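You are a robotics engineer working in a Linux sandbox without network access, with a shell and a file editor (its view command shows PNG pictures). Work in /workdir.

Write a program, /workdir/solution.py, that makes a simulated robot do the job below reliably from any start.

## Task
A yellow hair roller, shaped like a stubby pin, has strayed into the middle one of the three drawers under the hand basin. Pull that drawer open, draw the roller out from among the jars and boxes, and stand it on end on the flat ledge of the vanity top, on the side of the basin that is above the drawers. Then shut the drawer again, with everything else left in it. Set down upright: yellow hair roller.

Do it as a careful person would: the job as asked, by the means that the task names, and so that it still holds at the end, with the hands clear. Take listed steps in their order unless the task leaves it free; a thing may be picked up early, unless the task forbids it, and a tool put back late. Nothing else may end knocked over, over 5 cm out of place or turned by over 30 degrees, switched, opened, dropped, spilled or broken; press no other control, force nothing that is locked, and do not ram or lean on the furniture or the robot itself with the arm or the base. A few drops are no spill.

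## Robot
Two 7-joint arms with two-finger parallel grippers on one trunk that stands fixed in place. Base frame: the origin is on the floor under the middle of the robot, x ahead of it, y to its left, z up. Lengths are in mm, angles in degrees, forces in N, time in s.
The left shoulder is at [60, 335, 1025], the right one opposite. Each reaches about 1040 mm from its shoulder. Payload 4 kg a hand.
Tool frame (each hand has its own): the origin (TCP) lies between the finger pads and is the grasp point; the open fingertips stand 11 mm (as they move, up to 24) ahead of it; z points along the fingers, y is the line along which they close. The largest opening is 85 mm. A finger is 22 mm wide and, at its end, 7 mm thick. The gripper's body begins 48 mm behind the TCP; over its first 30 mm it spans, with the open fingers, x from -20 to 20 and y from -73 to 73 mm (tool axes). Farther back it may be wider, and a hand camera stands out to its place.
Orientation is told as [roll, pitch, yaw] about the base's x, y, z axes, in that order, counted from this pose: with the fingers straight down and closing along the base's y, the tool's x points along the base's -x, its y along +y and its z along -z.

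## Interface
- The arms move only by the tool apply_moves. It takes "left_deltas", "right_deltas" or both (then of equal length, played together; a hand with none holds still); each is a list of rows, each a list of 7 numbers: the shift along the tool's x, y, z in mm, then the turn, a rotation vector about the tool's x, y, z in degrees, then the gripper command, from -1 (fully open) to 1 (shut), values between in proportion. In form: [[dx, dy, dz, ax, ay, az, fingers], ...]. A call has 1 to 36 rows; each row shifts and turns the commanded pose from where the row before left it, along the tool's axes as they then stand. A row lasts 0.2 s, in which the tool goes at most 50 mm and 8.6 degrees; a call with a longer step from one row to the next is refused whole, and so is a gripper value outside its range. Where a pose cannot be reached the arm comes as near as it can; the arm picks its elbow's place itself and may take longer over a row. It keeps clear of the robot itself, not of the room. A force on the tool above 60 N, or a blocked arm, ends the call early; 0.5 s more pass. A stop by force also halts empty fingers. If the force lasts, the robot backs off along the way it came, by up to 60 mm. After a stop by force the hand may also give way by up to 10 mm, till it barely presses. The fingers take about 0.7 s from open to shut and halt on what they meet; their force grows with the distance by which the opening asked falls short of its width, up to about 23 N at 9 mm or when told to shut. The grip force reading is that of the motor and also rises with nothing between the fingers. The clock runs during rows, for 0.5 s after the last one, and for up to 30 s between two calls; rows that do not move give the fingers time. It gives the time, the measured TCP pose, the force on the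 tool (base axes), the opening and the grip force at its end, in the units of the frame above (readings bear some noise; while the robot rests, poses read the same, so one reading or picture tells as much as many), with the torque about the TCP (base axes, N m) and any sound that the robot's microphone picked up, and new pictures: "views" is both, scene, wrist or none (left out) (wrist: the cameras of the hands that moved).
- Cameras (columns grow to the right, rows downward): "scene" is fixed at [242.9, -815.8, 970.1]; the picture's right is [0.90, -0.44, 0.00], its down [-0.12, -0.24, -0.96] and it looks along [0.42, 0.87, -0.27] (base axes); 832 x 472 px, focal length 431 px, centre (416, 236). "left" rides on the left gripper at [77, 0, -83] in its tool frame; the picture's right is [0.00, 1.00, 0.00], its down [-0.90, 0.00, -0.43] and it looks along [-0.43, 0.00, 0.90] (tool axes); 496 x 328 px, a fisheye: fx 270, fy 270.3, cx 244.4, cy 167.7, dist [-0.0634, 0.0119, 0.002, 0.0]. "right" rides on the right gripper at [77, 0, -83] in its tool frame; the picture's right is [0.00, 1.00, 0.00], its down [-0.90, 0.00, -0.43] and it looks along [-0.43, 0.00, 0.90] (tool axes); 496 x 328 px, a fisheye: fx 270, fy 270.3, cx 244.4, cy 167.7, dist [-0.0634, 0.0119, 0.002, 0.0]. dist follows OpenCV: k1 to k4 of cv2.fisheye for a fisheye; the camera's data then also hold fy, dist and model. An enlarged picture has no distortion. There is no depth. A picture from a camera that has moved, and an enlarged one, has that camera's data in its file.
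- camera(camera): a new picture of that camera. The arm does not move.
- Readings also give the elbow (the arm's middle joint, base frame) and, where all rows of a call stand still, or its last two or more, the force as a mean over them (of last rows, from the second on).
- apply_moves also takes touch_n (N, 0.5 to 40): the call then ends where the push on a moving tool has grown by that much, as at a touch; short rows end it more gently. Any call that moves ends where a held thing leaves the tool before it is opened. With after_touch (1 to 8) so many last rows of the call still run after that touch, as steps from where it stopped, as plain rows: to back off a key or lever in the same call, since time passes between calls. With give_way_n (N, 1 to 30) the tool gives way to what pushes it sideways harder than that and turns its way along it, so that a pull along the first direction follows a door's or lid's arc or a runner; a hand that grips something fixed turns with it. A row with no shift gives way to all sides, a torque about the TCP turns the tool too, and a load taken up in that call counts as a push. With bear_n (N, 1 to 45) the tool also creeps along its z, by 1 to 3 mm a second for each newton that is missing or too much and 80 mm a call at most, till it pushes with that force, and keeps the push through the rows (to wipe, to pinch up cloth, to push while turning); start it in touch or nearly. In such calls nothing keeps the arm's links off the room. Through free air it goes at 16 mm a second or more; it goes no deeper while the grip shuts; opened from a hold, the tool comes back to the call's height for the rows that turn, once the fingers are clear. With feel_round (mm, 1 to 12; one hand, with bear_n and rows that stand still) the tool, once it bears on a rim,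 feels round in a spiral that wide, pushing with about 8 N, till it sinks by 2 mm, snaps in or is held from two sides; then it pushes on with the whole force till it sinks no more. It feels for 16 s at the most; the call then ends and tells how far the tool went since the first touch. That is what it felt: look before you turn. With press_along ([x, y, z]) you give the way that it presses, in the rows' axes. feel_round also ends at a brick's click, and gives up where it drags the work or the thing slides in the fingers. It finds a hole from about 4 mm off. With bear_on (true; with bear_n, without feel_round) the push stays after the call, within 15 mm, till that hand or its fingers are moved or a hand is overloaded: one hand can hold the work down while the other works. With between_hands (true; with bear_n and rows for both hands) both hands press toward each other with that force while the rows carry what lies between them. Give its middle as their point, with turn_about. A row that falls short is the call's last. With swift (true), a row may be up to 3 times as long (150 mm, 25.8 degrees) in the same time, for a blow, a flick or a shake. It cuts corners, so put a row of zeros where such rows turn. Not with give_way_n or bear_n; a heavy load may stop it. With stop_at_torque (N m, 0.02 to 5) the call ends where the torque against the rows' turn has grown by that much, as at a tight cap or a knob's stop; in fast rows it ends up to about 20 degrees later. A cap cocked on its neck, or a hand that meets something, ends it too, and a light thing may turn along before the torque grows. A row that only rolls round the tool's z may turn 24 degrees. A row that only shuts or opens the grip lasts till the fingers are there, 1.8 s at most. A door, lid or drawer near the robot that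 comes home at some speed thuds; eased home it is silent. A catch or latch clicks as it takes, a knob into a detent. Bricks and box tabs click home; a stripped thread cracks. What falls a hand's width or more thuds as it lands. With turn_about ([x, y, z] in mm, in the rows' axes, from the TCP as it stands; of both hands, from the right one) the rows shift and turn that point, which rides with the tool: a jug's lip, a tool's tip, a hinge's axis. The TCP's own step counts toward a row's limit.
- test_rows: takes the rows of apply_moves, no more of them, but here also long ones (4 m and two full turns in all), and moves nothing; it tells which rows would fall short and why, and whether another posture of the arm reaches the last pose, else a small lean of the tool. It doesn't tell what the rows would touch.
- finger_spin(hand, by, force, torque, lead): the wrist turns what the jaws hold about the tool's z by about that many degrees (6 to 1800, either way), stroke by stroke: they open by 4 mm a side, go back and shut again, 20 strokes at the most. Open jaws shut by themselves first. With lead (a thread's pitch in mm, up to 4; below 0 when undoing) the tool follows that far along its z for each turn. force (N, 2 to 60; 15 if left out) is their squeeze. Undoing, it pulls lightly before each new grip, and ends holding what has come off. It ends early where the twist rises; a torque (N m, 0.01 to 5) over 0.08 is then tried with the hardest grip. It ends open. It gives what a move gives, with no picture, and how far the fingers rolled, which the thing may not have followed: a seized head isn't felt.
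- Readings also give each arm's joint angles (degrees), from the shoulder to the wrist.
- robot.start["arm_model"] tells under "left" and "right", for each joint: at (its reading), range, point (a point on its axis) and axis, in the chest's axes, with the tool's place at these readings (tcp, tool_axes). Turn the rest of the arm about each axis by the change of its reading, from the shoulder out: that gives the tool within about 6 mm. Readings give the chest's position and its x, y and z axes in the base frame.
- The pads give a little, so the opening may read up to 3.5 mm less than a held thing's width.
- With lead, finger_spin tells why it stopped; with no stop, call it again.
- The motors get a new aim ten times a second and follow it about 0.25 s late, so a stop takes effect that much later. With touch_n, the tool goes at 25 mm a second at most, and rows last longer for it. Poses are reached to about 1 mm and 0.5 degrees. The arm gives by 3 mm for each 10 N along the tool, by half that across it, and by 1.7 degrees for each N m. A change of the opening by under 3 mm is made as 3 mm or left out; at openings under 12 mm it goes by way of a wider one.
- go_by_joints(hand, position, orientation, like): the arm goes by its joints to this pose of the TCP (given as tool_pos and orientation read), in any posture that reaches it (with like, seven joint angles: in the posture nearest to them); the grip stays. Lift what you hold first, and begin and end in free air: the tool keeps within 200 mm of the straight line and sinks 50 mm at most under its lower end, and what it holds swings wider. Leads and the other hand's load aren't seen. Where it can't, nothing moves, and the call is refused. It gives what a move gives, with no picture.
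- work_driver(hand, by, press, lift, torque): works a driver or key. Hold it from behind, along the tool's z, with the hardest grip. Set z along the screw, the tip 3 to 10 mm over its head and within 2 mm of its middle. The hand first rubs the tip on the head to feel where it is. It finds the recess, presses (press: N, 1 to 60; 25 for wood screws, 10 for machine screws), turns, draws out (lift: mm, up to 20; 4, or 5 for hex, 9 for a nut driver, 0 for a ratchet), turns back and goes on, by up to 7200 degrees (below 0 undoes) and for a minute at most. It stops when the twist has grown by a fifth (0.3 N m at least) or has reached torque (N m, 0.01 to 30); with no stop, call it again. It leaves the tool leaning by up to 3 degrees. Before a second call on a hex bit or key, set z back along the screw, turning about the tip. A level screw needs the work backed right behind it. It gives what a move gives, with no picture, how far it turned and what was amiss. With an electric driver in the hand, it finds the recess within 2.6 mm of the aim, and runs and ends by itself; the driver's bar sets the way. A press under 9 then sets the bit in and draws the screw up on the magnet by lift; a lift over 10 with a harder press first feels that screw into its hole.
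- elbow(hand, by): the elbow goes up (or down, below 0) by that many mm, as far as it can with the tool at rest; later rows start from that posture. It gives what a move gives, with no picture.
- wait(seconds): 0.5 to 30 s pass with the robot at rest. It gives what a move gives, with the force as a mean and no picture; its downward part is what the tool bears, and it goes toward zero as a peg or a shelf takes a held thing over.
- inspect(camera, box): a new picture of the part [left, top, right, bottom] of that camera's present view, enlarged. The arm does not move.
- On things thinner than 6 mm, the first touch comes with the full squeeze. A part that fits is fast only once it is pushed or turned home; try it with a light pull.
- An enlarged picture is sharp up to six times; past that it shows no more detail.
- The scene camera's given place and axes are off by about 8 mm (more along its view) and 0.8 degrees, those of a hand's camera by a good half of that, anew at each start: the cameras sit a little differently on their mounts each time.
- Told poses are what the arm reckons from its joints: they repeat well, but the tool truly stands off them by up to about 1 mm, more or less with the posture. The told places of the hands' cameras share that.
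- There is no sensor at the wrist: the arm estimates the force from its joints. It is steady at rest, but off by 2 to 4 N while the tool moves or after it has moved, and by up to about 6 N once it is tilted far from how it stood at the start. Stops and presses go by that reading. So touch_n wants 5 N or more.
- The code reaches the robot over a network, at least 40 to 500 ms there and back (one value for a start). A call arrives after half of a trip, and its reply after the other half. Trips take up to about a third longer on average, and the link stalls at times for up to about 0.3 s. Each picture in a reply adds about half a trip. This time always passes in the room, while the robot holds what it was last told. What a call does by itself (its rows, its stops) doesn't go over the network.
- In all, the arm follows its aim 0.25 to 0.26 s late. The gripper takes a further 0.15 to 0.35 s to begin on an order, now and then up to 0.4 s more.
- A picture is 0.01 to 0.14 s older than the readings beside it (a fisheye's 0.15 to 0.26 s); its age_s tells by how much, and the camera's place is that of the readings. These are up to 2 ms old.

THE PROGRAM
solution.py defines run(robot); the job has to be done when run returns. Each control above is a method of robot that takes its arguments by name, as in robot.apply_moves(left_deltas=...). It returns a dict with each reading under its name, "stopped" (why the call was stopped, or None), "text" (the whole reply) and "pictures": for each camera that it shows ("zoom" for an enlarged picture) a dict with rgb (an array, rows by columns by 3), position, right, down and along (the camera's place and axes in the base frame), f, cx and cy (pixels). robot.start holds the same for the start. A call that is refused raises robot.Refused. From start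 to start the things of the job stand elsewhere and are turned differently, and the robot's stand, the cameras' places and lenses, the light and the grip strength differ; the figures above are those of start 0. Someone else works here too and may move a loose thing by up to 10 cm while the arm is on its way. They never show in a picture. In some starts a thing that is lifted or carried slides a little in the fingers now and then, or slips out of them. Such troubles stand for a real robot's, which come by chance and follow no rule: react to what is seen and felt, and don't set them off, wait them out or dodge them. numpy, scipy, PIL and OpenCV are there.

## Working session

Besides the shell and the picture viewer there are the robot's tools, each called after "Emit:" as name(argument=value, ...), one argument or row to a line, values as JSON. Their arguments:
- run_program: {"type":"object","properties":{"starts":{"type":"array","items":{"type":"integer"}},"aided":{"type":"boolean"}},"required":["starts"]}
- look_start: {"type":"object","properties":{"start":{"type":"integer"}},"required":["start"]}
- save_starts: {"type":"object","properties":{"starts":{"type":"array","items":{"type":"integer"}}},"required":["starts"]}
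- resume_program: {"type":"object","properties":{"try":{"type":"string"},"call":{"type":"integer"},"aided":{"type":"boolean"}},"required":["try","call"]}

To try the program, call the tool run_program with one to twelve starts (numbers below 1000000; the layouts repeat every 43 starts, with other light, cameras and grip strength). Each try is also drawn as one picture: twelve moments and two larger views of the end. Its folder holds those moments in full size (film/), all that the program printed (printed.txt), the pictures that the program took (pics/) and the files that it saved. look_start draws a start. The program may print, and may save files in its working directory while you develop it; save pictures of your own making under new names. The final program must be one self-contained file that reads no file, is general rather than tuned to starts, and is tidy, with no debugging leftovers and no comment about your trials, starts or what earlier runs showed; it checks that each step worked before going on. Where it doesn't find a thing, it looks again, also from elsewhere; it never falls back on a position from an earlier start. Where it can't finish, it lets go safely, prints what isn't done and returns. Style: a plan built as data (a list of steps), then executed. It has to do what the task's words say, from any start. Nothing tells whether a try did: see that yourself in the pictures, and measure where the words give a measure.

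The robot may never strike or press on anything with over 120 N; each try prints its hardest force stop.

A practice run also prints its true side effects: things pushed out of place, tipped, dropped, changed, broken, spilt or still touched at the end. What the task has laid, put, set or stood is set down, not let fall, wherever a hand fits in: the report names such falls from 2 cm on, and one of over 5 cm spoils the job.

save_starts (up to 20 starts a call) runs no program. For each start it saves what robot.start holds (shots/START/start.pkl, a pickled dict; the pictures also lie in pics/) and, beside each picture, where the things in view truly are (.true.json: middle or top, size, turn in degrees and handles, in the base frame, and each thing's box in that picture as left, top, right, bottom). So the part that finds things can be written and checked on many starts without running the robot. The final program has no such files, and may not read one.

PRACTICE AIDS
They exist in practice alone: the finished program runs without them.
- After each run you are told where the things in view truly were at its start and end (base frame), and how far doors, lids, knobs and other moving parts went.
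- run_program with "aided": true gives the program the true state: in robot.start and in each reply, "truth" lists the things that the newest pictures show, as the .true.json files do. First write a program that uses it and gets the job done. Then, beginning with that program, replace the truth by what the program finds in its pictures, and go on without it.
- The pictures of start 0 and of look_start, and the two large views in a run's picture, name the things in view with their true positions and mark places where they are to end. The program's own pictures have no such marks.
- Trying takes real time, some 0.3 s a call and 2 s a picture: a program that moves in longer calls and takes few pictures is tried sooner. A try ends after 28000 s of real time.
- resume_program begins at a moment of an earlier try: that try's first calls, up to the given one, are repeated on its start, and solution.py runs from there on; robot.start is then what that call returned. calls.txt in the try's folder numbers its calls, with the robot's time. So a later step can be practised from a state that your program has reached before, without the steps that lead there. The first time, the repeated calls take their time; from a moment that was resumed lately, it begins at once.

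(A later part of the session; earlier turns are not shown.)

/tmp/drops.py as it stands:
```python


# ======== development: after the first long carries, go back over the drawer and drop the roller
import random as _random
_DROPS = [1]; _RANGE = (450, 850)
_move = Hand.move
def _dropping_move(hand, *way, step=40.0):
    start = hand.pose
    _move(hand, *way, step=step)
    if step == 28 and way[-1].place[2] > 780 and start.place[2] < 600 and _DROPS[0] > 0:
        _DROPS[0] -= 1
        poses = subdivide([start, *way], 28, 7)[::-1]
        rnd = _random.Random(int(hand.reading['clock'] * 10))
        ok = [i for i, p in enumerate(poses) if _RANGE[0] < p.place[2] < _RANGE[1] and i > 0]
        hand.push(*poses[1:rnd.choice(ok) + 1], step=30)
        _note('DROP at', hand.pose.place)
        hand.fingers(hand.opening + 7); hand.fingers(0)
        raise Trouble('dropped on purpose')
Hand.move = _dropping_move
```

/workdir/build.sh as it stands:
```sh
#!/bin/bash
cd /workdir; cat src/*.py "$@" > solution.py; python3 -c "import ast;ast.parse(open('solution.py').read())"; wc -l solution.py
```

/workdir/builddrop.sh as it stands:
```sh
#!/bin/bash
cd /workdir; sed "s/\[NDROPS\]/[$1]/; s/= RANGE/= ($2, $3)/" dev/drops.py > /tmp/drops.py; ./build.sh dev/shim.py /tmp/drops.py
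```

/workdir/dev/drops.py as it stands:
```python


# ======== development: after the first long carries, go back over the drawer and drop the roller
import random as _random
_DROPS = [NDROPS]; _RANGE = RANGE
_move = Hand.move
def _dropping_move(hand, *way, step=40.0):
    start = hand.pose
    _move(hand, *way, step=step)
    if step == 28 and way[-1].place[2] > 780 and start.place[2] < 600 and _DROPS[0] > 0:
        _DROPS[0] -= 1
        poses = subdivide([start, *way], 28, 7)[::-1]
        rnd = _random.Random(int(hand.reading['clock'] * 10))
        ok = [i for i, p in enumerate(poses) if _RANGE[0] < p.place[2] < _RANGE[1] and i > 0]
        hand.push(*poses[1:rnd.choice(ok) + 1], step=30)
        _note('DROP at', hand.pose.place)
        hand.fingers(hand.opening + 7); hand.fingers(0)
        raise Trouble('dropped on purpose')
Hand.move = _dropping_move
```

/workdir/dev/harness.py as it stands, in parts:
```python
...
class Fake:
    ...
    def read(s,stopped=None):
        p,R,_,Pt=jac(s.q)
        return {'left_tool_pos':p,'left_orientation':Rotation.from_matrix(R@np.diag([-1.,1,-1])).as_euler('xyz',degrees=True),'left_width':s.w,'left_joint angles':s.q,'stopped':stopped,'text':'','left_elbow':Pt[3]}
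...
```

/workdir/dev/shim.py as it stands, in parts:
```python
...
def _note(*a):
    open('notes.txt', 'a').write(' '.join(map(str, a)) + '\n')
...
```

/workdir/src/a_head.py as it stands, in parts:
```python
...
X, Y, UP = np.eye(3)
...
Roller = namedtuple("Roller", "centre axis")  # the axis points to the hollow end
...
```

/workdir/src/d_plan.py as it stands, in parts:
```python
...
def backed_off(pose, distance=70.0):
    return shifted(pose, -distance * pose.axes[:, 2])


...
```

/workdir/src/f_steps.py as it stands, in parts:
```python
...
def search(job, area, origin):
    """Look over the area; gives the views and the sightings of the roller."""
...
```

View /workdir/runs/035_start64/film.png

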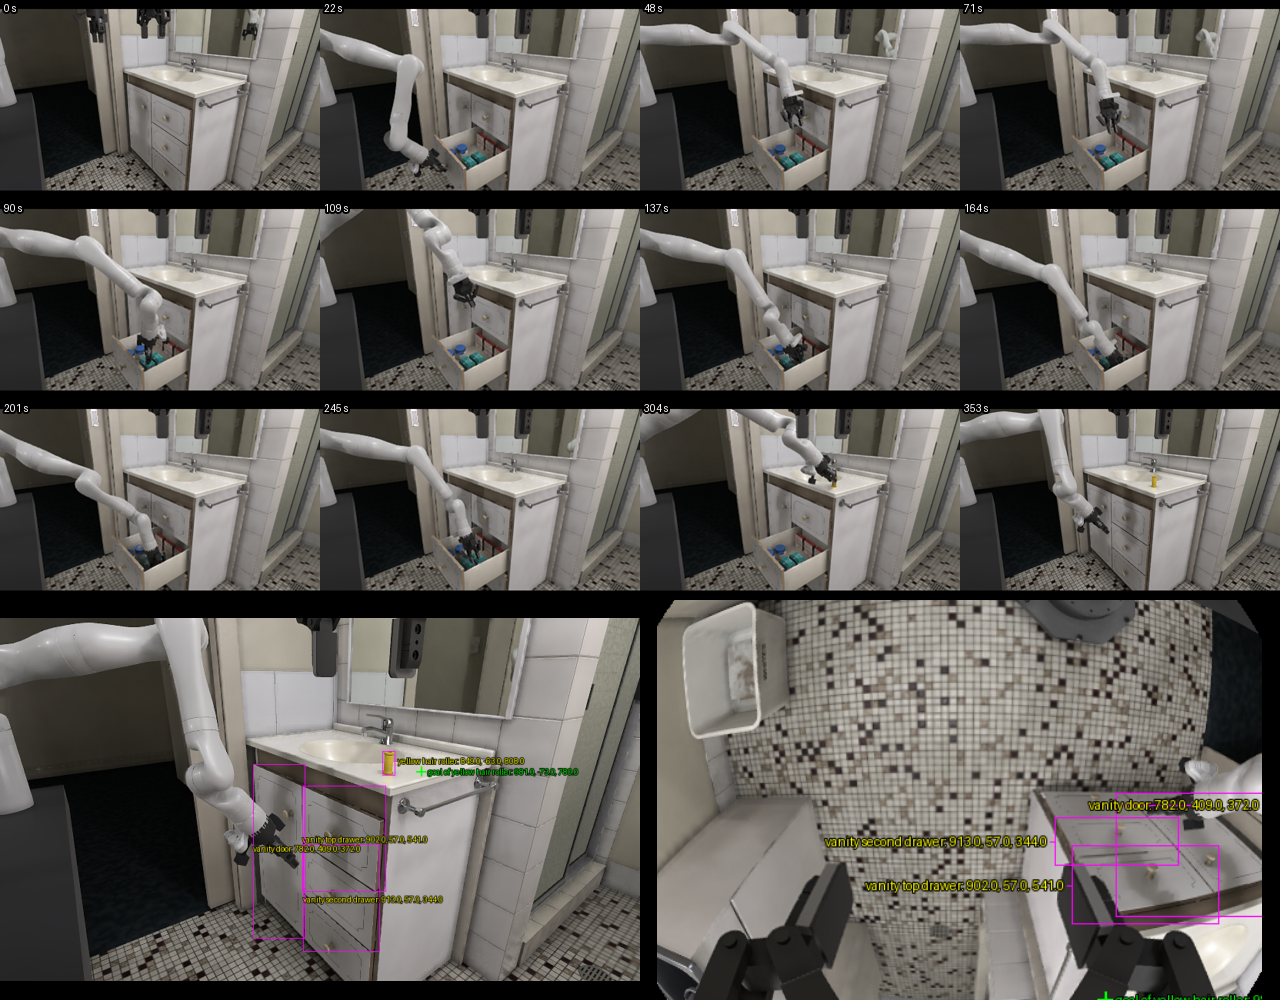

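```bash
cd /workdir; grep -h "DROP at" runs/035_*/notes.txt; grep -E "look_at_load|left the tool|hover_over" runs/035_start64/notes.txt | grep -v FAILED | sed "s/J \[[^]]*\]//; s/F \[[^]]*\]//; s/; the commanded.*measured one//; s/cpu.*//; s/'//g; s/  */ /g" | cut -c1-200; sed -n '34,41p;60,66p' runs/035_start64/notes.txt | grep apply | sed "s/; the commanded.*//" | cut -c1-170; ls runs/035_start64/pics | tr '\n' ' ' | sed 's/[0-9a-z_]*.json//g' | cut -c1-900
```

```text
DROP at [499.1 -90.2 625.4]
DROP at [549.4  10.2 627.2]
DROP at [547.6 -90.6 550.6]
DROP at [502.5 -42.7 604.9]
DROP at [549.6 -41.  521.5]
 hover_over_roller (hold, c[-5. 0. 27.7] a[ 50 0 -87], open 48 cost 8.9, clear, array([6.4])) 
 look_at_load (c[570.3 -53.6 351.9] a[ 0 0 100], held, c[-4.9 0. 29.9] a[ 50 0 -87], TRUE, ([570.0, -55.0, 353.0], tilt, 0, yaw, -119.0)) 
 48 apply 24 t 69.5 [599.9, -40.6, 607.8] [1.1, 27.5, 84.8] w 0.0 stopped in row 18 (left hand): the held thing left the tool heard: thud
 hover_over_roller (hold, c[-5.7 1.1 17.5] a[-95 19 -25], open 56 cost 15.8, clear, array([5.1])) 
 look_at_load (c[583.3 -12.6 334.9] a[-10 99 -3], held, c[-6.3 -0. 20.5] a[-97 0 -24], TRUE, ([583.0, -15.0, 336.0], tilt, 92, yaw, -175.0)) 
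 80 apply 35 t 109.5 [598.8, -39.6, 740.6] [-24.8, -2.6, 66.7] w 0.0 stopped in row 17 (left hand): the held thing left the tool heard: thud
 hover_over_roller (hold, c[-9. -3.7 21.4] a[ 90 37 -24], open 50 cost 27.6, clear, array([3.8])) 
 look_at_load (c[649.8 -54.3 335.6] a[ -4 100 -4], held, c[-13.3 0. 26.4] a[ 96 0 -28], TRUE, ([649.0, -53.0, 337.0], tilt, 90, yaw, -179.0)) 
 148 apply 36 t 207.0 [646.2, -33.9, 497.0] [9.0, -18.2, -90.0] w 0.0 stopped in row 6 (left hand): the held thing left the tool heard: thud
 hover_over_roller (hold, c[-15.8 0. 25.4] a[ 93 0 -37], open 36 cost 14.3, clear, array([7.7])) 
 look_at_load (c[654.9 -44.2 337.9] a[ -9 100 3], held, c[-14.4 0. 25.7] a[ 92 0 -40], TRUE, ([655.0, -47.0, 337.0], tilt, 90, yaw, -176.0)) 
 180 apply 36 t 255.6 [638.2, -27.2, 522.1] [7.9, -21.9, -88.1] w 0.0 stopped in row 7 (left hand): the held thing left the tool heard: thud
 hover_over_roller (hold, c[ 1.6 0.7 19.9] a[-80 -37 -46], open 64 cost 22.6, clear, array([8.3])) 
 look_at_load (c[662.6 -43.7 335.9] a[-34 94 -2], held, c[-0.5 -0. 21.9] a[-87 0 -50], TRUE, ([662.0, -45.0, 337.0], tilt, 90, yaw, -161.0)) 
 look_at_load (c[863. -62.6 842.7] a[-21 -3 98], held, c[-5. -0. 31.9] a[-74 0 -67], TRUE, ([860.0, -64.0, 842.0], tilt, 9, yaw, 119.0)) 
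 look_at_load (c[851.7 -62.2 844. ] a[ 5 0 100], held, c[-5.3 -0. 32.2] a[-77 0 -63], TRUE, ([849.0, -63.0, 844.0], tilt, 3, yaw, 112.0)) 
    41 apply 14 t 55.0 [572.3, -44.1, 345.4] [0.0, 30.0, 74.9] F [-0.6, 0.4, 0.2] w 48.3 J [ 14 123 -66  18  40  48  96] 
    42 apply 1 t 56.9 [572.9, -44.1, 345.5] [-0.1, 30.0, 75.2] F [-0.6, 2.2, 1.1] w 27.3 J [ 14 123 -66  19  40  47  95] 
    43 apply 3 t 58.3 [573.0, -43.3, 380.2] [-0.1, 29.9, 75.2] F [-0.7, 1.6, -0.8] w 27.3 J [  8 117 -61  32  42  43  87] 
    47 apply 28 t 65.3 [809.9, -57.4, 871.2] [0.1, 29.9, 149.8] F [-1.3, 3.3, -2.2] w 26.2 J [ 19  68 -31  35  32  51  -8] 
    48 apply 24 t 69.5 [599.9, -40.6, 607.8] [1.1, 27.5, 84.8] F [-0.7, 0.8, -0.1] w 0.0 J [  1  88 -53  64  43  39  55] stopped in row 18 (left hand): the held thing lef
    74 apply 14 t 101.7 [585.9, -12.9, 321.3] [4.7, 16.0, 96.8] F [-0.8, 1.5, 0.4] w 56.0 J [ 18 120 -49  19  38  43  62] 
    75 apply 1 t 103.6 [585.3, -12.4, 321.4] [4.6, 15.8, 96.9] F [-0.8, 1.5, -0.7] w 25.9 J [ 18 119 -48  20  38  43  61] 
    76 apply 3 t 104.8 [585.0, -12.9, 356.3] [4.7, 15.8, 97.0] F [-0.4, 1.9, 0.1] w 25.9 J [ 14 114 -47  33  44  40  53] 
    80 apply 35 t 109.5 [598.8, -39.6, 740.6] [-24.8, -2.6, 66.7] F [-0.2, 2.3, -1.6] w 0.0 J [ 26  57 -22  88  67  27  20] stopped in row 17 (left hand): the held thing 
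 000_left.png  000_right.png  000_scene.png  004_left.png  006_left.png  007_left.png  008_zoom.png  011_left.png  012_zoom.png  023_left.png  024_zoom.png  029_left.png  030_zoom.png  034_left.png  035_zoom.png  039_left.png  040_zoom.png  045_left.png  046_zoom.png  052_left.png  053_zoom.png  065_left.png  066_zoom.png  069_left.png  070_zoom.png  074_left.png  075_zoom.png  079_left.png  080_zoom.png  085_left.png  086_zoom.png  092_left.png  093_zoom.png  103_left.png  104_zoom.png  107_left.png  108_zoom.png  112_left.png  113_zoom.png  125_left.png  126_zoom.png  130_left.png  131_zoom.png  134_left.png  135_zoom.png  150_left.png  151_zoom.png  154_left.png  155_zoom.png  158_left.png  159_zoom.png  164_left.png  165_zoom.png  171_left.png  172_zoom.png  185_left.png  186_zoom.png  189_left.png  190_zoom.png  194_left.png  195_zoom.png  200_left.png  201_zoom.png  206_left.png  2
```

```bash
cd /workdir; python3 - <<'EOF'
import glob,re,os,numpy as np
# every carry so far: the hold as seen after the lift, and whether the roller left the tool
rows=[]
for d in sorted(glob.glob('runs/0[123]*')):
    f=d+'/notes.txt'
    if not os.path.exists(f): continue
    held=None; L=open(f).read().split('\n')
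    for i,l in enumerate(L):
        m=re.search(r"'held', 'c\[([^\]]*)\] a\[([^\]]*)\]",l)
        if m: held=(np.array(m.group(1).split(),float),np.array(m.group(2).split(),float)/100)
        if l.startswith('STEP carry') and held is not None:
            seg=[]
            for k in L[i+1:]:
                if k.startswith('STEP'): break
                seg.append(k)
            s='\n'.join(seg)
            if 'on purpose' in s or 'DROP' in s: continue
            c,a=held; a=a/np.linalg.norm(a)
            p=c+np.arange(-28.5,28.5)[:,None]*a
            cover=int(np.sum((abs(p[:,0])<11)&(p[:,2]>-13)&(p[:,2]<23)))
            long=any(float(x)>780 for x in re.findall(r'apply \d+ t [\d.]+ \[[-\d.]+, [-\d.]+, ([\d.]+)\]',s)) or 'left the tool' in s
            rows.append((os.path.basename(d),c,a,cover,'left the tool' in s,long))
print(len(rows),sum(r[4] for r in rows))
for r in rows:
    if r[4]: print(r[0],r[1].round(),r[2].round(1),'cover',r[3])
for lo,hi in ((0,15),(15,20),(20,25),(25,30),(30,60)):
    s=[r for r in rows if lo<=r[3]<hi and r[5]]; print('cover',lo,hi,len(s),'lost',sum(r[4] for r in s))
EOF
```

```text
167 28
017_start11 [20.  0.  0.] [0.4 0.  0.9] cover 0
017_start11 [13. -0.  8.] [-0.5  0.  -0.9] cover 21
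018_start19 [-3. -0. 12.] [ 0.6  0.  -0.8] cover 34
018_start19 [ 0. -0. 17.] [ 0.5  0.  -0.9] cover 28
018_start19 [-2.  0. 17.] [ 0.5  0.  -0.9] cover 32
018_start19 [-0. -0. 16.] [ 0.5  0.  -0.9] cover 31
018_start22 [-5. -0. 17.] [ 0.6  0.  -0.8] cover 34
022_start1 [-15.  -0.  14.] [0.9 0.  0.5] cover 15
022_start2 [-1.  0. 14.] [-1.  0.  0.] cover 22
023_start11 [-3.  0. 17.] [ 0.5  0.  -0.9] cover 35
023_start11 [-5. -0. 20.] [-1.  0. -0.] cover 22
023_start15 [ 4. -0. 16.] [1. 0. 0.] cover 22
023_start15 [-17.   0.  20.] [1. 0. 0.] cover 22
023_start15 [-0. -0. 21.] [0. 1. 0.] cover 57
023_start6 [ 5. -0. 19.] [ 1.   0.  -0.3] cover 23
023_start6 [-2. -0. 20.] [ 1.   0.  -0.3] cover 22
025_start15 [-6.  0. 21.] [ 0.6  0.  -0.8] cover 30
025_start17 [ 2.  0. 15.] [0. 1. 0.] cover 57
025_start17 [-18.  -0.  20.] [ 1.  0. -0.] cover 21
025_start6 [-6.  0. 18.] [-1.   0.  -0.2] cover 22
029_start15 [-7.  0. 21.] [ 0.6  0.  -0.8] cover 30
030_start14 [ 1. -0. 21.] [-0.9  0.  -0.5] cover 17
031_start6 [-1. -0. 22.] [ 0. -1.  0.] cover 57
032_start29 [-5.  0. 18.] [ 0.5  0.  -0.9] cover 33
035_start64 [-5.  0. 30.] [ 0.5  0.  -0.9] cover 20
035_start64 [-6. -0. 20.] [-1.   0.  -0.2] cover 15
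035_start64 [-13.   0.  26.] [ 1.   0.  -0.3] cover 13
035_start64 [-14.   0.  26.] [ 0.9  0.  -0.4] cover 21
cover 0 15 9 lost 2
cover 15 20 10 lost 3
cover 20 25 38 lost 11
cover 25 30 16 lost 1
cover 30 60 40 lost 11
```

```bash
cd /workdir; echo "unplanned losses (run, row, z, fall-ish):"; grep -H "left the tool" runs/*/notes.txt | grep apply | sed -E 's/runs\/([^/]*)\/notes.txt: *[0-9]+ apply ([0-9]+) t [0-9.]+ \[([-0-9.]+), [-0-9.]+, ([0-9.]+)\].*row ([0-9]+).*/\1 row \5\/\2 x \3 z \4/' | awk '{printf "%s | ", $0} NR%3==0{print ""}'; echo; echo deliberate; grep -H "DROP at" runs/*/notes.txt | sed -E 's/runs\/([^/]*)\/notes.txt:DROP at \[ *([-0-9.]+) +[-0-9.]+ +([0-9.]+) *\]/\1 z \3/' | awk '{printf "%s | ", $0} NR%5==0{print ""}'; grep -il "dropped, not" -r runs --include=*.txt | head
```

```text
unplanned losses (run, row, z, fall-ish):
017_start11 row 20/29 x 576.5 z 811.8 | 017_start11 row 18/31 x 576.6 z 787.4 | 017_start11 row 10/33 x 574.8 z 535.4 | 
018_start14 row 10/30 x 573.8 z 553.9 | 018_start16 row 16/29 x 573.3 z 722.0 | 018_start19 row 5/29 x 542.9 z 483.9 | 
018_start19 row 6/29 x 539.9 z 516.2 | 018_start19 row 9/30 x 577.1 z 524.0 | 018_start19 row 6/30 x 544.0 z 503.3 | 
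018_start19 row 7/30 x 543.1 z 519.5 | 018_start22 row 5/30 x 586.7 z 471.5 | 018_start22 row 16/30 x 622.3 z 718.9 | 
021_start22 row 6/29 x 586.7 z 497.9 | 022_start1 row 7/36 x 601.1 z 521.4 | 022_start2 row 13/29 x 500.9 z 656.9 | 
022_start2 row 3/3 x 538.0 z 359.3 | 023_start11 row 21/22 x 551.3 z 573.2 | 023_start11 row 4/36 x 570.9 z 453.7 | 
023_start11 row 3/3 x 571.6 z 357.3 | 023_start11 row 1/36 x 567.8 z 366.2 | 023_start15 row 3/3 x 616.3 z 358.2 | 
023_start15 row 14/29 x 600.6 z 683.6 | 023_start15 row 3/3 x 580.0 z 356.5 | 023_start15 row 11/30 x 600.1 z 600.9 | 
023_start15 row 22/34 x 597.1 z 488.0 | 023_start6 row 4/34 x 538.8 z 460.3 | 023_start6 row 11/31 x 551.8 z 611.6 | 
025_start15 row 12/30 x 577.8 z 505.8 | 025_start17 row 3/3 x 498.2 z 353.6 | 025_start17 row 6/30 x 514.2 z 509.9 | 
025_start6 row 10/28 x 554.1 z 486.9 | 025_start6 row 1/14 x 545.1 z 355.9 | 027_start15 row 14/32 x 596.5 z 482.2 | 
027_start15 row 5/16 x 797.4 z 846.3 | 029_start15 row 30/30 x 846.6 z 866.5 | 030_start14 row 7/36 x 898.1 z 857.6 | 
031_start15 row 3/3 x 858.0 z 842.2 | 031_start17 row 10/29 x 499.3 z 563.7 | 031_start6 row 16/21 x 773.1 z 844.3 | 
032_start29 row 13/29 x 549.2 z 652.4 | 035_start64 row 18/24 x 599.9 z 607.8 | 035_start64 row 17/35 x 598.8 z 740.6 | 
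035_start64 row 6/36 x 646.2 z 497.0 | 035_start64 row 7/36 x 638.2 z 522.1 | 
deliberate
022_start0 z 678.7 | 022_start0 z 631.6 | 022_start0 z 754.4 | 022_start0 z 596.9 | 022_start1 z 495.3 | 
022_start1 z 659.9 | 022_start1 z 764.5 | 022_start1 z 520.8 | 022_start2 z 444.4 | 022_start2 z 469.5 | 
022_start2 z 674.9 | 022_start2 z 563.7 | 022_start3 z 650.9 | 022_start3 z 521.8 | 022_start3 z 724.8 | 
022_start3 z 685.5 | 023_start11 z 444.6 | 023_start11 z 631.2 | 023_start11 z 631.7 | 023_start15 z 626.7 | 
023_start15 z 591.4 | 023_start15 z 576.2 | 023_start15 z 683.9 | 023_start17 z 703.8 | 023_start17 z 520.3 | 
023_start17 z 519.8 | 023_start17 z 575.6 | 023_start6 z 780.3 | 023_start6 z 493.9 | 023_start6 z 467.2 | 
023_start6 z 519.8 | 035_start46 z 625.4 | 035_start49 z 627.2 | 035_start51 z 550.6 | 035_start53 z 604.9 | 
035_start57 z 521.5 | 
```

```bash
cd /workdir; ./builddrop.sh 1 700 790
```

```text
1288 solution.py
```

Emit:
run_program(
  starts=[51,57,60],
  aided=true,
)

```text
start 51: the program ran to its end; ended at 193 s after 125 calls; force stops 0; side effects: none; picture: runs/036_start51/film.png
truly, at the start (base frame, mm): vanity second drawer middle [863.0, 7.0, 344.0], slid to 0.0 (shut 0.0, open 288.0); vanity top top [931.0, -123.0, 780.0], turned -90.0 degrees
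truly, at the end (base frame, mm): vanity second drawer middle [863.0, 7.0, 344.0], slid to 0.0 (shut 0.0, open 288.0); yellow hair roller middle [765.0, -114.0, 808.0], turned 120.0 degrees; vanity top top [931.0, -123.0, 780.0], turned -90.0 degrees; vanity top drawer middle [852.0, 7.0, 541.0], slid to 0.0 (shut 0.0, open 288.0); vanity door middle [732.0, 359.0, 372.0], turned to 0.0 degrees (shut 0.0, open 92.0)
truly, parts that move: vanity second drawer slides from 0 (shut) to 288 (open) mm: 0 at the start, 0 to 288 on the way, 0 at the end; vanity top drawer slides from 0 (shut) to 288 (open) mm: 0 at the start, 0 to 0 on the way, 0 at the end; vanity door turns from 0 (shut) to 92 (open) degrees: 0 at the start, 0 to 0 on the way, 0 at the end; vanity lowest drawer slides from 0 (shut) to 288 (open) mm: 0 at the start, 0 to 0 on the way, 0 at the end; basin mixer lever turns from 0 (shut) to 26 (open) degrees: -0 at the start, -0 to -0 on the way, -0 at the end
Could not carry it to the ledge: dropped on purpose.
The roller stands on the ledge and the drawer is shut.

start 57: the program ran to its end; ended at 210 s after 154 calls; force stops 0; side effects: none; picture: runs/036_start57/film.png
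truly, at the start (base frame, mm): vanity second drawer middle [863.0, 57.0, 344.0], slid to 0.0 (shut 0.0, open 288.0); vanity top top [931.0, -73.0, 780.0], turned -90.0 degrees
truly, at the end (base frame, mm): vanity second drawer middle [863.0, 57.0, 344.0], slid to 0.0 (shut 0.0, open 288.0); yellow hair roller middle [802.0, -62.0, 808.0], turned 67.0 degrees; vanity top top [931.0, -73.0, 780.0], turned -90.0 degrees; vanity top drawer middle [852.0, 57.0, 541.0], slid to 0.0 (shut 0.0, open 288.0); vanity door middle [732.0, 409.0, 372.0], turned to 0.0 degrees (shut 0.0, open 92.0)
truly, parts that move: vanity second drawer slides from 0 (shut) to 288 (open) mm: 0 at the start, 0 to 288 on the way, 0 at the end; vanity top drawer slides from 0 (shut) to 288 (open) mm: 0 at the start, 0 to 0 on the way, 0 at the end; vanity door turns from 0 (shut) to 92 (open) degrees: 0 at the start, 0 to 0 on the way, 0 at the end; vanity lowest drawer slides from 0 (shut) to 288 (open) mm: 0 at the start, 0 to 0 on the way, 0 at the end; basin mixer lever turns from 0 (shut) to 26 (open) degrees: -0 at the start, -0 to -0 on the way, -0 at the end
Could not carry it to the ledge: dropped on purpose.
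Could not grasp the roller: there was no room for the fingers round the roller.
Could not grasp the roller: there was no room for the fingers round the roller.
The roller stands on the ledge and the drawer is shut.

start 60: the program ran to its end; ended at 215 s after 150 calls; force stops 0; side effects: none; picture: runs/036_start60/film.png
truly, at the start (base frame, mm): vanity second drawer middle [813.0, 7.0, 344.0], slid to 0.0 (shut 0.0, open 288.0); vanity top top [881.0, -123.0, 780.0], turned -90.0 degrees
truly, at the end (base frame, mm): vanity second drawer middle [813.0, 7.0, 344.0], slid to 0.0 (shut 0.0, open 288.0); yellow hair roller middle [751.0, -113.0, 808.0], turned 59.0 degrees; vanity top top [881.0, -123.0, 780.0], turned -90.0 degrees; vanity top drawer middle [802.0, 7.0, 541.0], slid to 0.0 (shut 0.0, open 288.0); vanity door middle [682.0, 359.0, 372.0], turned to 0.0 degrees (shut 0.0, open 92.0)
truly, parts that move: vanity second drawer slides from 0 (shut) to 288 (open) mm: 0 at the start, 0 to 288 on the way, 0 at the end; vanity top drawer slides from 0 (shut) to 288 (open) mm: 0 at the start, 0 to 0 on the way, 0 at the end; brown hair clip jaw turns from 0 (shut) to 40 (open) degrees: -0 at the start, -0 to -0 on the way, -0 at the end; vanity door turns from 0 (shut) to 92 (open) degrees: 0 at the start, 0 to 0 on the way, 0 at the end; vanity lowest drawer slides from 0 (shut) to 288 (open) mm: 0 at the start, 0 to 0 on the way, 0 at the end; basin mixer lever turns from 0 (shut) to 26 (open) degrees: -0 at the start, -0 to -0 on the way, -0 at the end
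Could not carry it to the ledge: stopped in row 15 (left hand): the held thing left the tool; the commanded pose is now the measured one.
Could not carry it to the ledge: stopped in row 16 (left hand): the held thing left the tool; the commanded pose is now the measured one.
The roller stands on the ledge and the drawer is shut.
```

```bash
cd /workdir; grep -H "DROP at" runs/036_*/notes.txt; grep -E "look_at_load|left the tool" runs/036_start60/notes.txt | grep -v FAILED | sed "s/J \[[^]]*\]//; s/F \[[^]]*\]//; s/; the commanded.*measured one//; s/cpu.*//; s/'//g; s/  */ /g" | cut -c1-170; echo; awk '/STEP set it down/{f=1} f' runs/035_start64/notes.txt | grep -E "apply|STEP" | head -14 | sed "s/J \[[^]]*\]//; s/; the commanded.*//" | cut -c1-170
```

```text
runs/036_start51/notes.txt:DROP at [547.3 -91.7 701.3]
runs/036_start57/notes.txt:DROP at [547.9 -41.7 743. ]
 look_at_load (c[464.2 -87.6 353.5] a[ -1 -1 100], held, c[-0.4 0. 17.3] a[ 51 0 -86], TRUE, ([464.0, -88.0, 353.0], tilt, 0, yaw, -91.0)) 
 47 apply 15 t 65.5 [497.7, -90.4, 702.4] [0.8, 25.4, 80.5] w 0.0 stopped in row 15 (left hand): the held thing left the tool heard: thud
 look_at_load (c[481.1 -63.3 336.2] a[ -1 100 -1], held, c[-7.2 0. 18.3] a[-96 0 -27], TRUE, ([482.0, -64.0, 337.0], tilt, 90, yaw, 180.0)) 
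 79 apply 33 t 103.3 [500.3, -90.7, 712.2] [-20.6, -2.2, 68.9] w 0.0 stopped in row 16 (left hand): the held thing left the tool heard: thud
 look_at_load (c[ 593. -112.7 335.7] a[ 3 100 -1], held, c[ 5.9 -0. 20.8] a[ 95 0 -31], TRUE, ([593.0, -112.0, 336.0], tilt, 90, yaw, 177.0)) 
 look_at_load (c[ 751.8 -112.9 843. ] a[ -1 0 100], held, c[ 5.6 -0. 21.6] a[ 95 0 -31], TRUE, ([750.0, -113.0, 845.0], tilt, 2, yaw, 59.0)) 

STEP set it down
STEP carry it to the ledge
    213 apply 4 t 300.0 [824.2, -62.2, 861.6] [0.0, -48.0, 0.0] F [0.5, 3.4, -2.6] w 25.5  
STEP set it down
    216 apply 16 t 304.1 [825.4, -61.9, 826.1] [-0.1, -48.1, 0.2] F [-1.3, 3.3, -1.1] w 25.5  stopped in row 16 (left hand): the force on the tool changed by as much as w
    217 apply 1 t 305.2 [825.2, -61.5, 825.4] [-0.1, -48.2, 0.1] F [-0.9, 3.4, -2.5] w 47.6  
    218 apply 5 t 307.0 [824.9, -61.3, 895.4] [-0.1, -48.2, 0.2] F [-0.9, 3.6, -2.0] w 47.6  
STEP look at it again
    220 apply 25 t 312.8 [807.1, -42.2, 930.0] [0.2, 34.7, 150.1] F [0.8, 2.5, -1.3] w 47.6  
    221 apply 1 t 314.2 [807.2, -42.3, 930.1] [0.2, 34.7, 150.0] F [0.8, 2.4, -0.9] w 85.0  
    225 apply 3 t 316.4 [747.4, 37.6, 900.1] [-0.3, 55.1, 150.1] F [-0.6, 3.4, -2.3] w 85.0  
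STEP check that it stands
STEP return to the drawer
    229 apply 32 t 324.7 [419.6, 61.1, 759.8] [-0.2, -25.1, -0.2] F [-1.1, 0.9, -2.2] w 85.0  
```

```bash
cd /workdir; cat > dev/shallow.py <<'EOF'

# ======== development: after the first grasp, take the next one shallower by some mm
import pickle as _pickle
_aim, _lbp, _N = aim_at_roller, length_between_pads, [0]
_BY = {813: 7, 863: 10, 913: 5}
def length_between_pads(held, beyond=0): return 99 if beyond else _lbp(held)
def aim_at_roller(job):
    hold, pose = _aim(job); _N[0] += 1
    if _N[0] == 2:
        d = {7: 8, 57: 10, 107: 12}[min((7, 57, 107), key=lambda y: abs(y - job.room.knob[1]))]
        d = d + 19 - hold.after.centre[2]
        _note('SHALLOW by', d)
        return hold._replace(after=Roller(hold.after.centre + d * UP, hold.after.axis)), backed_off(pose, d)
    return hold, pose
EOF
sed "s/\[NDROPS\]/[1]/; s/= RANGE/= (450, 560)/" dev/drops.py > /tmp/drops.py; ./build.sh dev/shim.py /tmp/drops.py dev/shallow.py
```

```text
1302 solution.py
```

Emit:
run_program(
  starts=[46,53,47,57],
  aided=true,
)

```text
start 46: the program ran to its end; ended at 276 s after 191 calls; force stops 0; side effects: none; picture: runs/037_start46/film.png
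truly, at the start (base frame, mm): vanity second drawer middle [813.0, 7.0, 344.0], slid to 0.0 (shut 0.0, open 288.0); vanity top top [881.0, -123.0, 780.0], turned -90.0 degrees
truly, at the end (base frame, mm): vanity second drawer middle [813.0, 7.0, 344.0], slid to 0.0 (shut 0.0, open 288.0); yellow hair roller middle [719.0, -113.0, 808.0], turned 112.0 degrees; vanity top top [881.0, -123.0, 780.0], turned -90.0 degrees; vanity top drawer middle [802.0, 7.0, 541.0], slid to 0.0 (shut 0.0, open 288.0); vanity door middle [682.0, 359.0, 372.0], turned to 0.0 degrees (shut 0.0, open 92.0)
truly, parts that move: vanity second drawer slides from 0 (shut) to 288 (open) mm: 0 at the start, 0 to 288 on the way, 0 at the end; vanity top drawer slides from 0 (shut) to 288 (open) mm: 0 at the start, 0 to 0 on the way, 0 at the end; vanity door turns from 0 (shut) to 92 (open) degrees: 0 at the start, 0 to 0 on the way, 0 at the end; vanity lowest drawer slides from 0 (shut) to 288 (open) mm: 0 at the start, 0 to 0 on the way, 0 at the end; basin mixer lever turns from 0 (shut) to 26 (open) degrees: -0 at the start, -0 to -0 on the way, -0 at the end
Could not carry it to the ledge: dropped on purpose.
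Could not grasp the roller: the roller does not look as it did.
Could not grasp the roller: there was no room for the fingers round the roller.
Could not grasp the roller: the fingers did not get round the roller.
The roller stands on the ledge and the drawer is shut.

start 53: the program ran to its end; ended at 180 s after 112 calls; force stops 0; side effects: none; picture: runs/037_start53/film.png
truly, at the start (base frame, mm): vanity second drawer middle [813.0, 57.0, 344.0], slid to 0.0 (shut 0.0, open 288.0); vanity top top [881.0, -73.0, 780.0], turned -90.0 degrees
truly, at the end (base frame, mm): vanity second drawer middle [813.0, 57.0, 344.0], slid to 0.0 (shut 0.0, open 288.0); yellow hair roller middle [752.0, -63.0, 808.0], turned 94.0 degrees; vanity top top [881.0, -73.0, 780.0], turned -90.0 degrees; vanity top drawer middle [802.0, 57.0, 541.0], slid to 0.0 (shut 0.0, open 288.0); vanity door middle [682.0, 409.0, 372.0], turned to 0.0 degrees (shut 0.0, open 92.0)
truly, parts that move: vanity second drawer slides from 0 (shut) to 288 (open) mm: 0 at the start, 0 to 288 on the way, 0 at the end; vanity top drawer slides from 0 (shut) to 288 (open) mm: 0 at the start, 0 to 0 on the way, 0 at the end; vanity door turns from 0 (shut) to 92 (open) degrees: 0 at the start, 0 to 0 on the way, 0 at the end; vanity lowest drawer slides from 0 (shut) to 288 (open) mm: 0 at the start, 0 to 0 on the way, 0 at the end; basin mixer lever turns from 0 (shut) to 26 (open) degrees: -0 at the start, -0 to -0 on the way, -0 at the end
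Could not carry it to the ledge: dropped on purpose.
The roller stands on the ledge and the drawer is shut.

start 47: the program ran to its end; ended at 870 s after 555 calls; force stops 1, the hardest at 60 N; side effects: yellow hair roller tipped; yellow hair roller on the floor; picture: runs/037_start47/film.png
truly, at the start (base frame, mm): vanity second drawer middle [813.0, 107.0, 344.0], slid to 0.0 (shut 0.0, open 288.0); vanity top top [881.0, -23.0, 780.0], turned -90.0 degrees
truly, at the end (base frame, mm): vanity second drawer middle [526.0, 107.0, 344.0], slid to 287.3 (shut 0.0, open 288.0); yellow hair roller middle [1359.0, -292.0, 13.0], turned -110.0 degrees; vanity top top [881.0, -23.0, 780.0], turned -90.0 degrees; basin mixer lever middle [1042.0, 277.0, 863.0], turned to -0.0 degrees (shut 0.0, open 26.0); vanity top drawer middle [802.0, 107.0, 541.0], slid to 0.0 (shut 0.0, open 288.0)
truly, parts that move: vanity second drawer slides from 0 (shut) to 288 (open) mm: 0 at the start, 0 to 288 on the way, 287.3 at the end; vanity top drawer slides from 0 (shut) to 288 (open) mm: 0 at the start, 0 to 0 on the way, 0 at the end; brown hair clip jaw turns from 0 (shut) to 40 (open) degrees: -0 at the start, -0 to -0 on the way, -0 at the end; vanity door turns from 0 (shut) to 92 (open) degrees: 0 at the start, 0 to 0 on the way, 0 at the end; vanity lowest drawer slides from 0 (shut) to 288 (open) mm: 0 at the start, 0 to 0 on the way, 0 at the end; basin mixer lever turns from 0 (shut) to 26 (open) degrees: -0 at the start, -0 to -0 on the way, -0 at the end
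Could not carry it to the ledge: dropped on purpose.
Could not grasp the roller: there was no room for the fingers round the roller.
Could not grasp the roller: the fingers did not get round the roller.
Could not set it down: the roller is not where it was.
Could not set it down: the roller is not where it was.
Could not set it down: the roller is not where it was.
Could not set it down: the roller has turned in the fingers.
Could not set it down: the roller has turned in the fingers.
Could not carry it to the ledge: the hand did not get to its goal.
Could not find the roller: the roller is not in sight.
Could not find the roller: the roller is not in sight.
Could not find the roller: the roller is not in sight.
Could not find the roller: the roller is not in sight.
Could not find the roller: the roller is not in sight.
Could not find the roller: the roller is not in sight.
Could not find the roller: the roller is not in sight.
Could not find the roller: the roller is not in sight.
Could not find the roller: the roller is not in sight.
Could not find the roller: the roller is not in sight.
Could not find the roller: the roller is not in sight.
Could not find the roller: the roller is not in sight.
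Not done: find the roller; grasp the roller; carry it to the ledge; set it down; look at it again; check that it stands; return to the drawer; take the knob again; push the drawer shut; withdraw the hand

start 57: the program ran to its end; ended at 301 s after 213 calls; force stops 0; side effects: none; picture: runs/037_start57/film.png
truly, at the start (base frame, mm): vanity second drawer middle [863.0, 57.0, 344.0], slid to 0.0 (shut 0.0, open 288.0); vanity top top [931.0, -73.0, 780.0], turned -90.0 degrees
truly, at the end (base frame, mm): vanity second drawer middle [863.0, 57.0, 344.0], slid to 0.0 (shut 0.0, open 288.0); yellow hair roller middle [807.0, -63.0, 808.0], turned 30.0 degrees; vanity top top [931.0, -73.0, 780.0], turned -90.0 degrees; vanity top drawer middle [852.0, 57.0, 541.0], slid to 0.0 (shut 0.0, open 288.0); vanity door middle [732.0, 409.0, 372.0], turned to 0.0 degrees (shut 0.0, open 92.0)
truly, parts that move: vanity second drawer slides from 0 (shut) to 288 (open) mm: 0 at the start, 0 to 288 on the way, 0 at the end; vanity top drawer slides from 0 (shut) to 288 (open) mm: 0 at the start, 0 to 0 on the way, 0 at the end; vanity door turns from 0 (shut) to 92 (open) degrees: 0 at the start, 0 to 0 on the way, 0 at the end; vanity lowest drawer slides from 0 (shut) to 288 (open) mm: 0 at the start, 0 to 0 on the way, 0 at the end; basin mixer lever turns from 0 (shut) to 26 (open) degrees: -0 at the start, -0 to -0 on the way, -0 at the end
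Could not carry it to the ledge: stopped in row 17 (left hand): the held thing left the tool; the commanded pose is now the measured one.
Could not grasp the roller: the fingers did not get round the roller.
Could not check that it stands: the roller does not stand on the ledge yet.
Could not carry it to the ledge: dropped on purpose.
The roller stands on the ledge and the drawer is shut.
```

```bash
cd /workdir; awk '/did not get round/{f=1} f' runs/037_start47/notes.txt | awk '/not in sight/{exit} {print}' | grep -v " test \|find_contents" | sed "s/J \[[^]]*\]//; s/; the commanded.*//; s/cpu.*//; s/'//g; s/array//g; s/  */ /g; s/(left hand): //" | cut -c1-190 | head -64; ls runs/037_start47/pics | grep png | tr '\n' ' ' | cut -c380-1100
```

```text
FAILED grasp the roller : the fingers did not get round the roller
STEP find the roller
 104 apply 25 t 150.9 [511.0, 47.1, 621.5] [-0.4, -0.2, 0.2] F [2.3, -2.6, -1.2] w 36.5 
 105 apply 1 t 152.5 [510.8, 47.4, 621.8] [-0.3, -0.1, -0.1] F [2.5, -0.5, -1.1] w 84.8 
 109 apply 4 t 154.4 [529.4, 175.8, 600.9] [-0.1, 0.2, -0.2] F [3.1, -2.4, -1.2] w 84.8 
 113 apply 17 t 158.9 [552.8, 46.3, 601.0] [-0.2, 24.8, 90.0] F [2.6, -0.2, -1.0] w 84.8 
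 locate_roller (c[465.9 29.6 303.8] a[-98 18 0], rel, [105.0, -77.0, -67.0], misfit 0.33, 3, TRUE, ([465.0, 29.0, 303.0], tilt, 90, yaw, 80.0)) 
 117 apply 11 t 164.1 [490.7, 8.6, 480.5] [2.2, -13.7, 128.4] F [2.1, 1.0, 2.2] w 84.8 
 look_at_end 0.01 
STEP grasp the roller
 120 apply 1 t 167.7 [490.6, 8.4, 480.8] [2.3, -13.6, 128.6] F [2.0, 0.9, 1.4] w 36.5 
 122 apply 10 t 170.6 [471.8, 28.9, 389.6] [-0.2, -14.9, 169.7] F [2.1, 1.2, 0.8] w 36.5 
 hover_over_roller (hold, c[16.4 0. 14.6] a[-97 0 26], open 36 cost 14.3, clear, ([3.9])) 
 fit c[463.9 31.2 303.8] a[-98 18 0] shift [-2. 1.6 0. ] misfit 0.26 TRUE ([465.0, 29.0, 303.0], tilt, 90, yaw, 80.0)
 126 apply 1 t 173.8 [470.7, 29.5, 389.9] [0.1, -15.1, 170.0] F [3.3, -1.1, 0.1] w 36.5 
 hover_over_roller (hold, c[16.4 0. 14.6] a[-97 0 26], open 36 cost 14.3, clear, ([2.3])) 
 fit c[463.5 29.8 303.8] a[-98 18 0] shift [-0.4 -1.4 0. ] misfit 0.24 TRUE ([465.0, 29.0, 303.0], tilt, 90, yaw, 80.0)
 129 apply 1 t 175.2 [465.0, 29.8, 375.7] [0.1, -15.1, 170.0] F [1.8, 0.9, 0.4] w 36.5 
 130 apply 14 t 178.6 [452.5, 31.8, 322.4] [-0.1, -14.9, 169.7] F [1.5, 0.4, 1.8] w 36.5 
 131 apply 1 t 179.8 [452.6, 31.9, 322.4] [-0.1, -14.9, 169.7] F [1.4, 0.4, 1.8] w 25.9 
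 132 apply 3 t 181.2 [452.6, 32.1, 357.6] [-0.1, -14.9, 169.7] F [1.6, -0.2, 0.5] w 25.9 
 locate_in_hand (misfit 0.23, c[463.7 30.1 337.9] a[-98 18 -1], TRUE, ([465.0, 30.0, 338.0], tilt, 90, yaw, 79.0)) 
 look_at_load (c[463.7 30.1 337.9] a[-98 18 -1], held, c[16. 0. 16.1] a[-96 0 27], TRUE, ([465.0, 30.0, 338.0], tilt, 90, yaw, 79.0)) 
STEP carry it to the ledge
 136 apply 36 t 190.5 [580.2, -4.2, 854.5] [-63.2, -41.9, 87.8] F [-0.3, -1.0, -1.8] w 25.9 
 137 apply 12 t 193.5 [701.0, -17.4, 852.7] [179.8, -74.5, -164.8] F [-2.1, 1.2, -1.9] w 25.9 
 carry_to (True, 7, (c[720.5 -13.8 808.5] a[ 0 0 100], lean, ([ 27., -102., 0.]), head 15)) 
STEP set it down
FAILED set it down : the roller is not where it was
STEP carry it to the ledge
 140 apply 7 t 195.8 [701.1, -14.2, 854.8] [179.2, -74.3, -179.2] F [-4.0, 1.1, -1.0] w 25.9 
 carry_to (True, 7, (c[720.5 -13.8 808.5] a[ 0 0 100], lean, ([ -0., -106., 0.]), head -0)) 
STEP set it down
FAILED set it down : the roller is not where it was
STEP carry it to the ledge
 143 apply 1 t 196.9 [701.0, -13.3, 855.1] [-179.0, -74.1, 179.1] F [-1.4, 0.7, -1.7] w 25.9 
 carry_to (True, 7, (c[720.5 -13.8 808.5] a[ 0 0 100], lean, ([ 0., -106., 0.]), head 0)) 
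STEP set it down
FAILED set it down : the roller is not where it was
STEP carry it to the ledge
 146 apply 1 t 198.1 [699.8, -14.3, 853.8] [179.3, -74.4, -179.2] F [-1.7, 0.0, -1.9] w 25.9 
 carry_to (True, 7, (c[720.5 -13.8 808.5] a[ 0 0 100], lean, ([ 0., -106., 0.]), head -0)) 
STEP set it down
 locate_in_hand (misfit 0.46, c[693.7 -14.1 803.4] a[73 0 68], TRUE, ([719.0, -13.0, 841.0], tilt, 1, yaw, -112.0)) 
 look_at_load (c[693.7 -14.1 803.4] a[73 0 68], held, c[ 46.9 0. -19.4] a[-46 0 89], TRUE, ([719.0, -13.0, 841.0], tilt, 1, yaw, -112.0)) 
FAILED set it down : the roller has turned in the fingers
STEP carry it to the ledge
 carry_to (False, 0, False) 
 150 apply 13 t 215.8 [760.1, -9.6, 860.8] [-16.7, -61.6, 14.5] F [-0.4, -1.6, -0.1] w 25.9 
 carry_to (True, 27, (c[720.5 -13.8 793.8] a[100 0 0], lean, ([ -5., -63., 0.]), head 4)) 
STEP set it down
 locate_in_hand (misfit 0.06, c[680.4 -16.2 810.4] a[ 96 -4 -26], TRUE, ([766.0, -12.0, 838.0], tilt, 43, yaw, -108.0)) 
 look_at_load (c[680.4 -16.2 810.4] a[ 96 -4 -26], held, c[ 81.9 0. -47.3] a[-21 0 98], TRUE, ([766.0, -12.0, 838.0], tilt, 43, yaw, -108.0)) 
FAILED set it down : the roller has turned in the fingers
STEP carry it to the ledge
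 carry_to (False, 0, False) 
 154 apply 36 t 243.1 [734.7, -53.5, 900.1] [54.5, 20.1, -171.3] F [3.1, 1.0, -3.1] w 25.9 
 155 apply 18 t 245.5 [728.3, -63.8, 898.9] [62.0, -21.5, -157.7] F [5.0, 1.0, -3.4] w 25.9 left hand out of reach, approached as far as the arm can: row 8 (row 8: joint 7 at its end (1 is a
 156 apply 11 t 246.4 [727.6, -63.6, 898.2] [62.0, -22.0, -157.7] F [3.1, 1.2, -3.8] w 25.9 left hand out of reach, approached as far as the arm can: row 1 (row 1: joint 7 at its end (1 is a
FAILED carry it to the ledge : the hand did not get to its goal
STEP find the roller
 157 apply 36 t 251.1 [729.7, -64.4, 813.2] [62.4, -21.5, -157.3] F [1.5, 0.8, -2.9] w 25.9 stopped in row 20 the force on the tool changed by as much as was asked
 158 apply 1 t 252.5 [729.8, -66.3, 818.3] [62.6, -21.8, -157.5] F [5.4, 0.6, 0.6] w 46.7 
 159 apply 5 t 254.1 [729.0, -64.2, 882.6] [62.1, -22.0, -157.3] F [3.1, 3.2, -4.8] w 47.5 heard: thud, thud
094_left.png 095_zoom.png 098_left.png 099_zoom.png 103_left.png 104_zoom.png 107_left.png 108_zoom.png 113_left.png 114_zoom.png 126_left.png 127_zoom.png 130_left.png 131_zoom.png 135_left.png 136_zoom.png 139_left.png 140_zoom.png 145_left.png 146_zoom.png 149_left.png 150_zoom.png 156_left.png 157_zoom.png 162_left.png 165_left.png 168_left.png 171_left.png 172_zoom.png 176_left.png 177_zoom.png 196_left.png 199_left.png 203_left.png 206_left.png 213_left.png 216_left.png 219_left.png 222_left.png 225_left.png 230_left.png 233_left.png 236_left.png 239_left.png 242_left.png 245_left.png 249_left.png 252_left.png 259_left.png 263_left.png 266_left.png 273_left.png 276_left.png 282_left.png 285_left.png 289_le
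```

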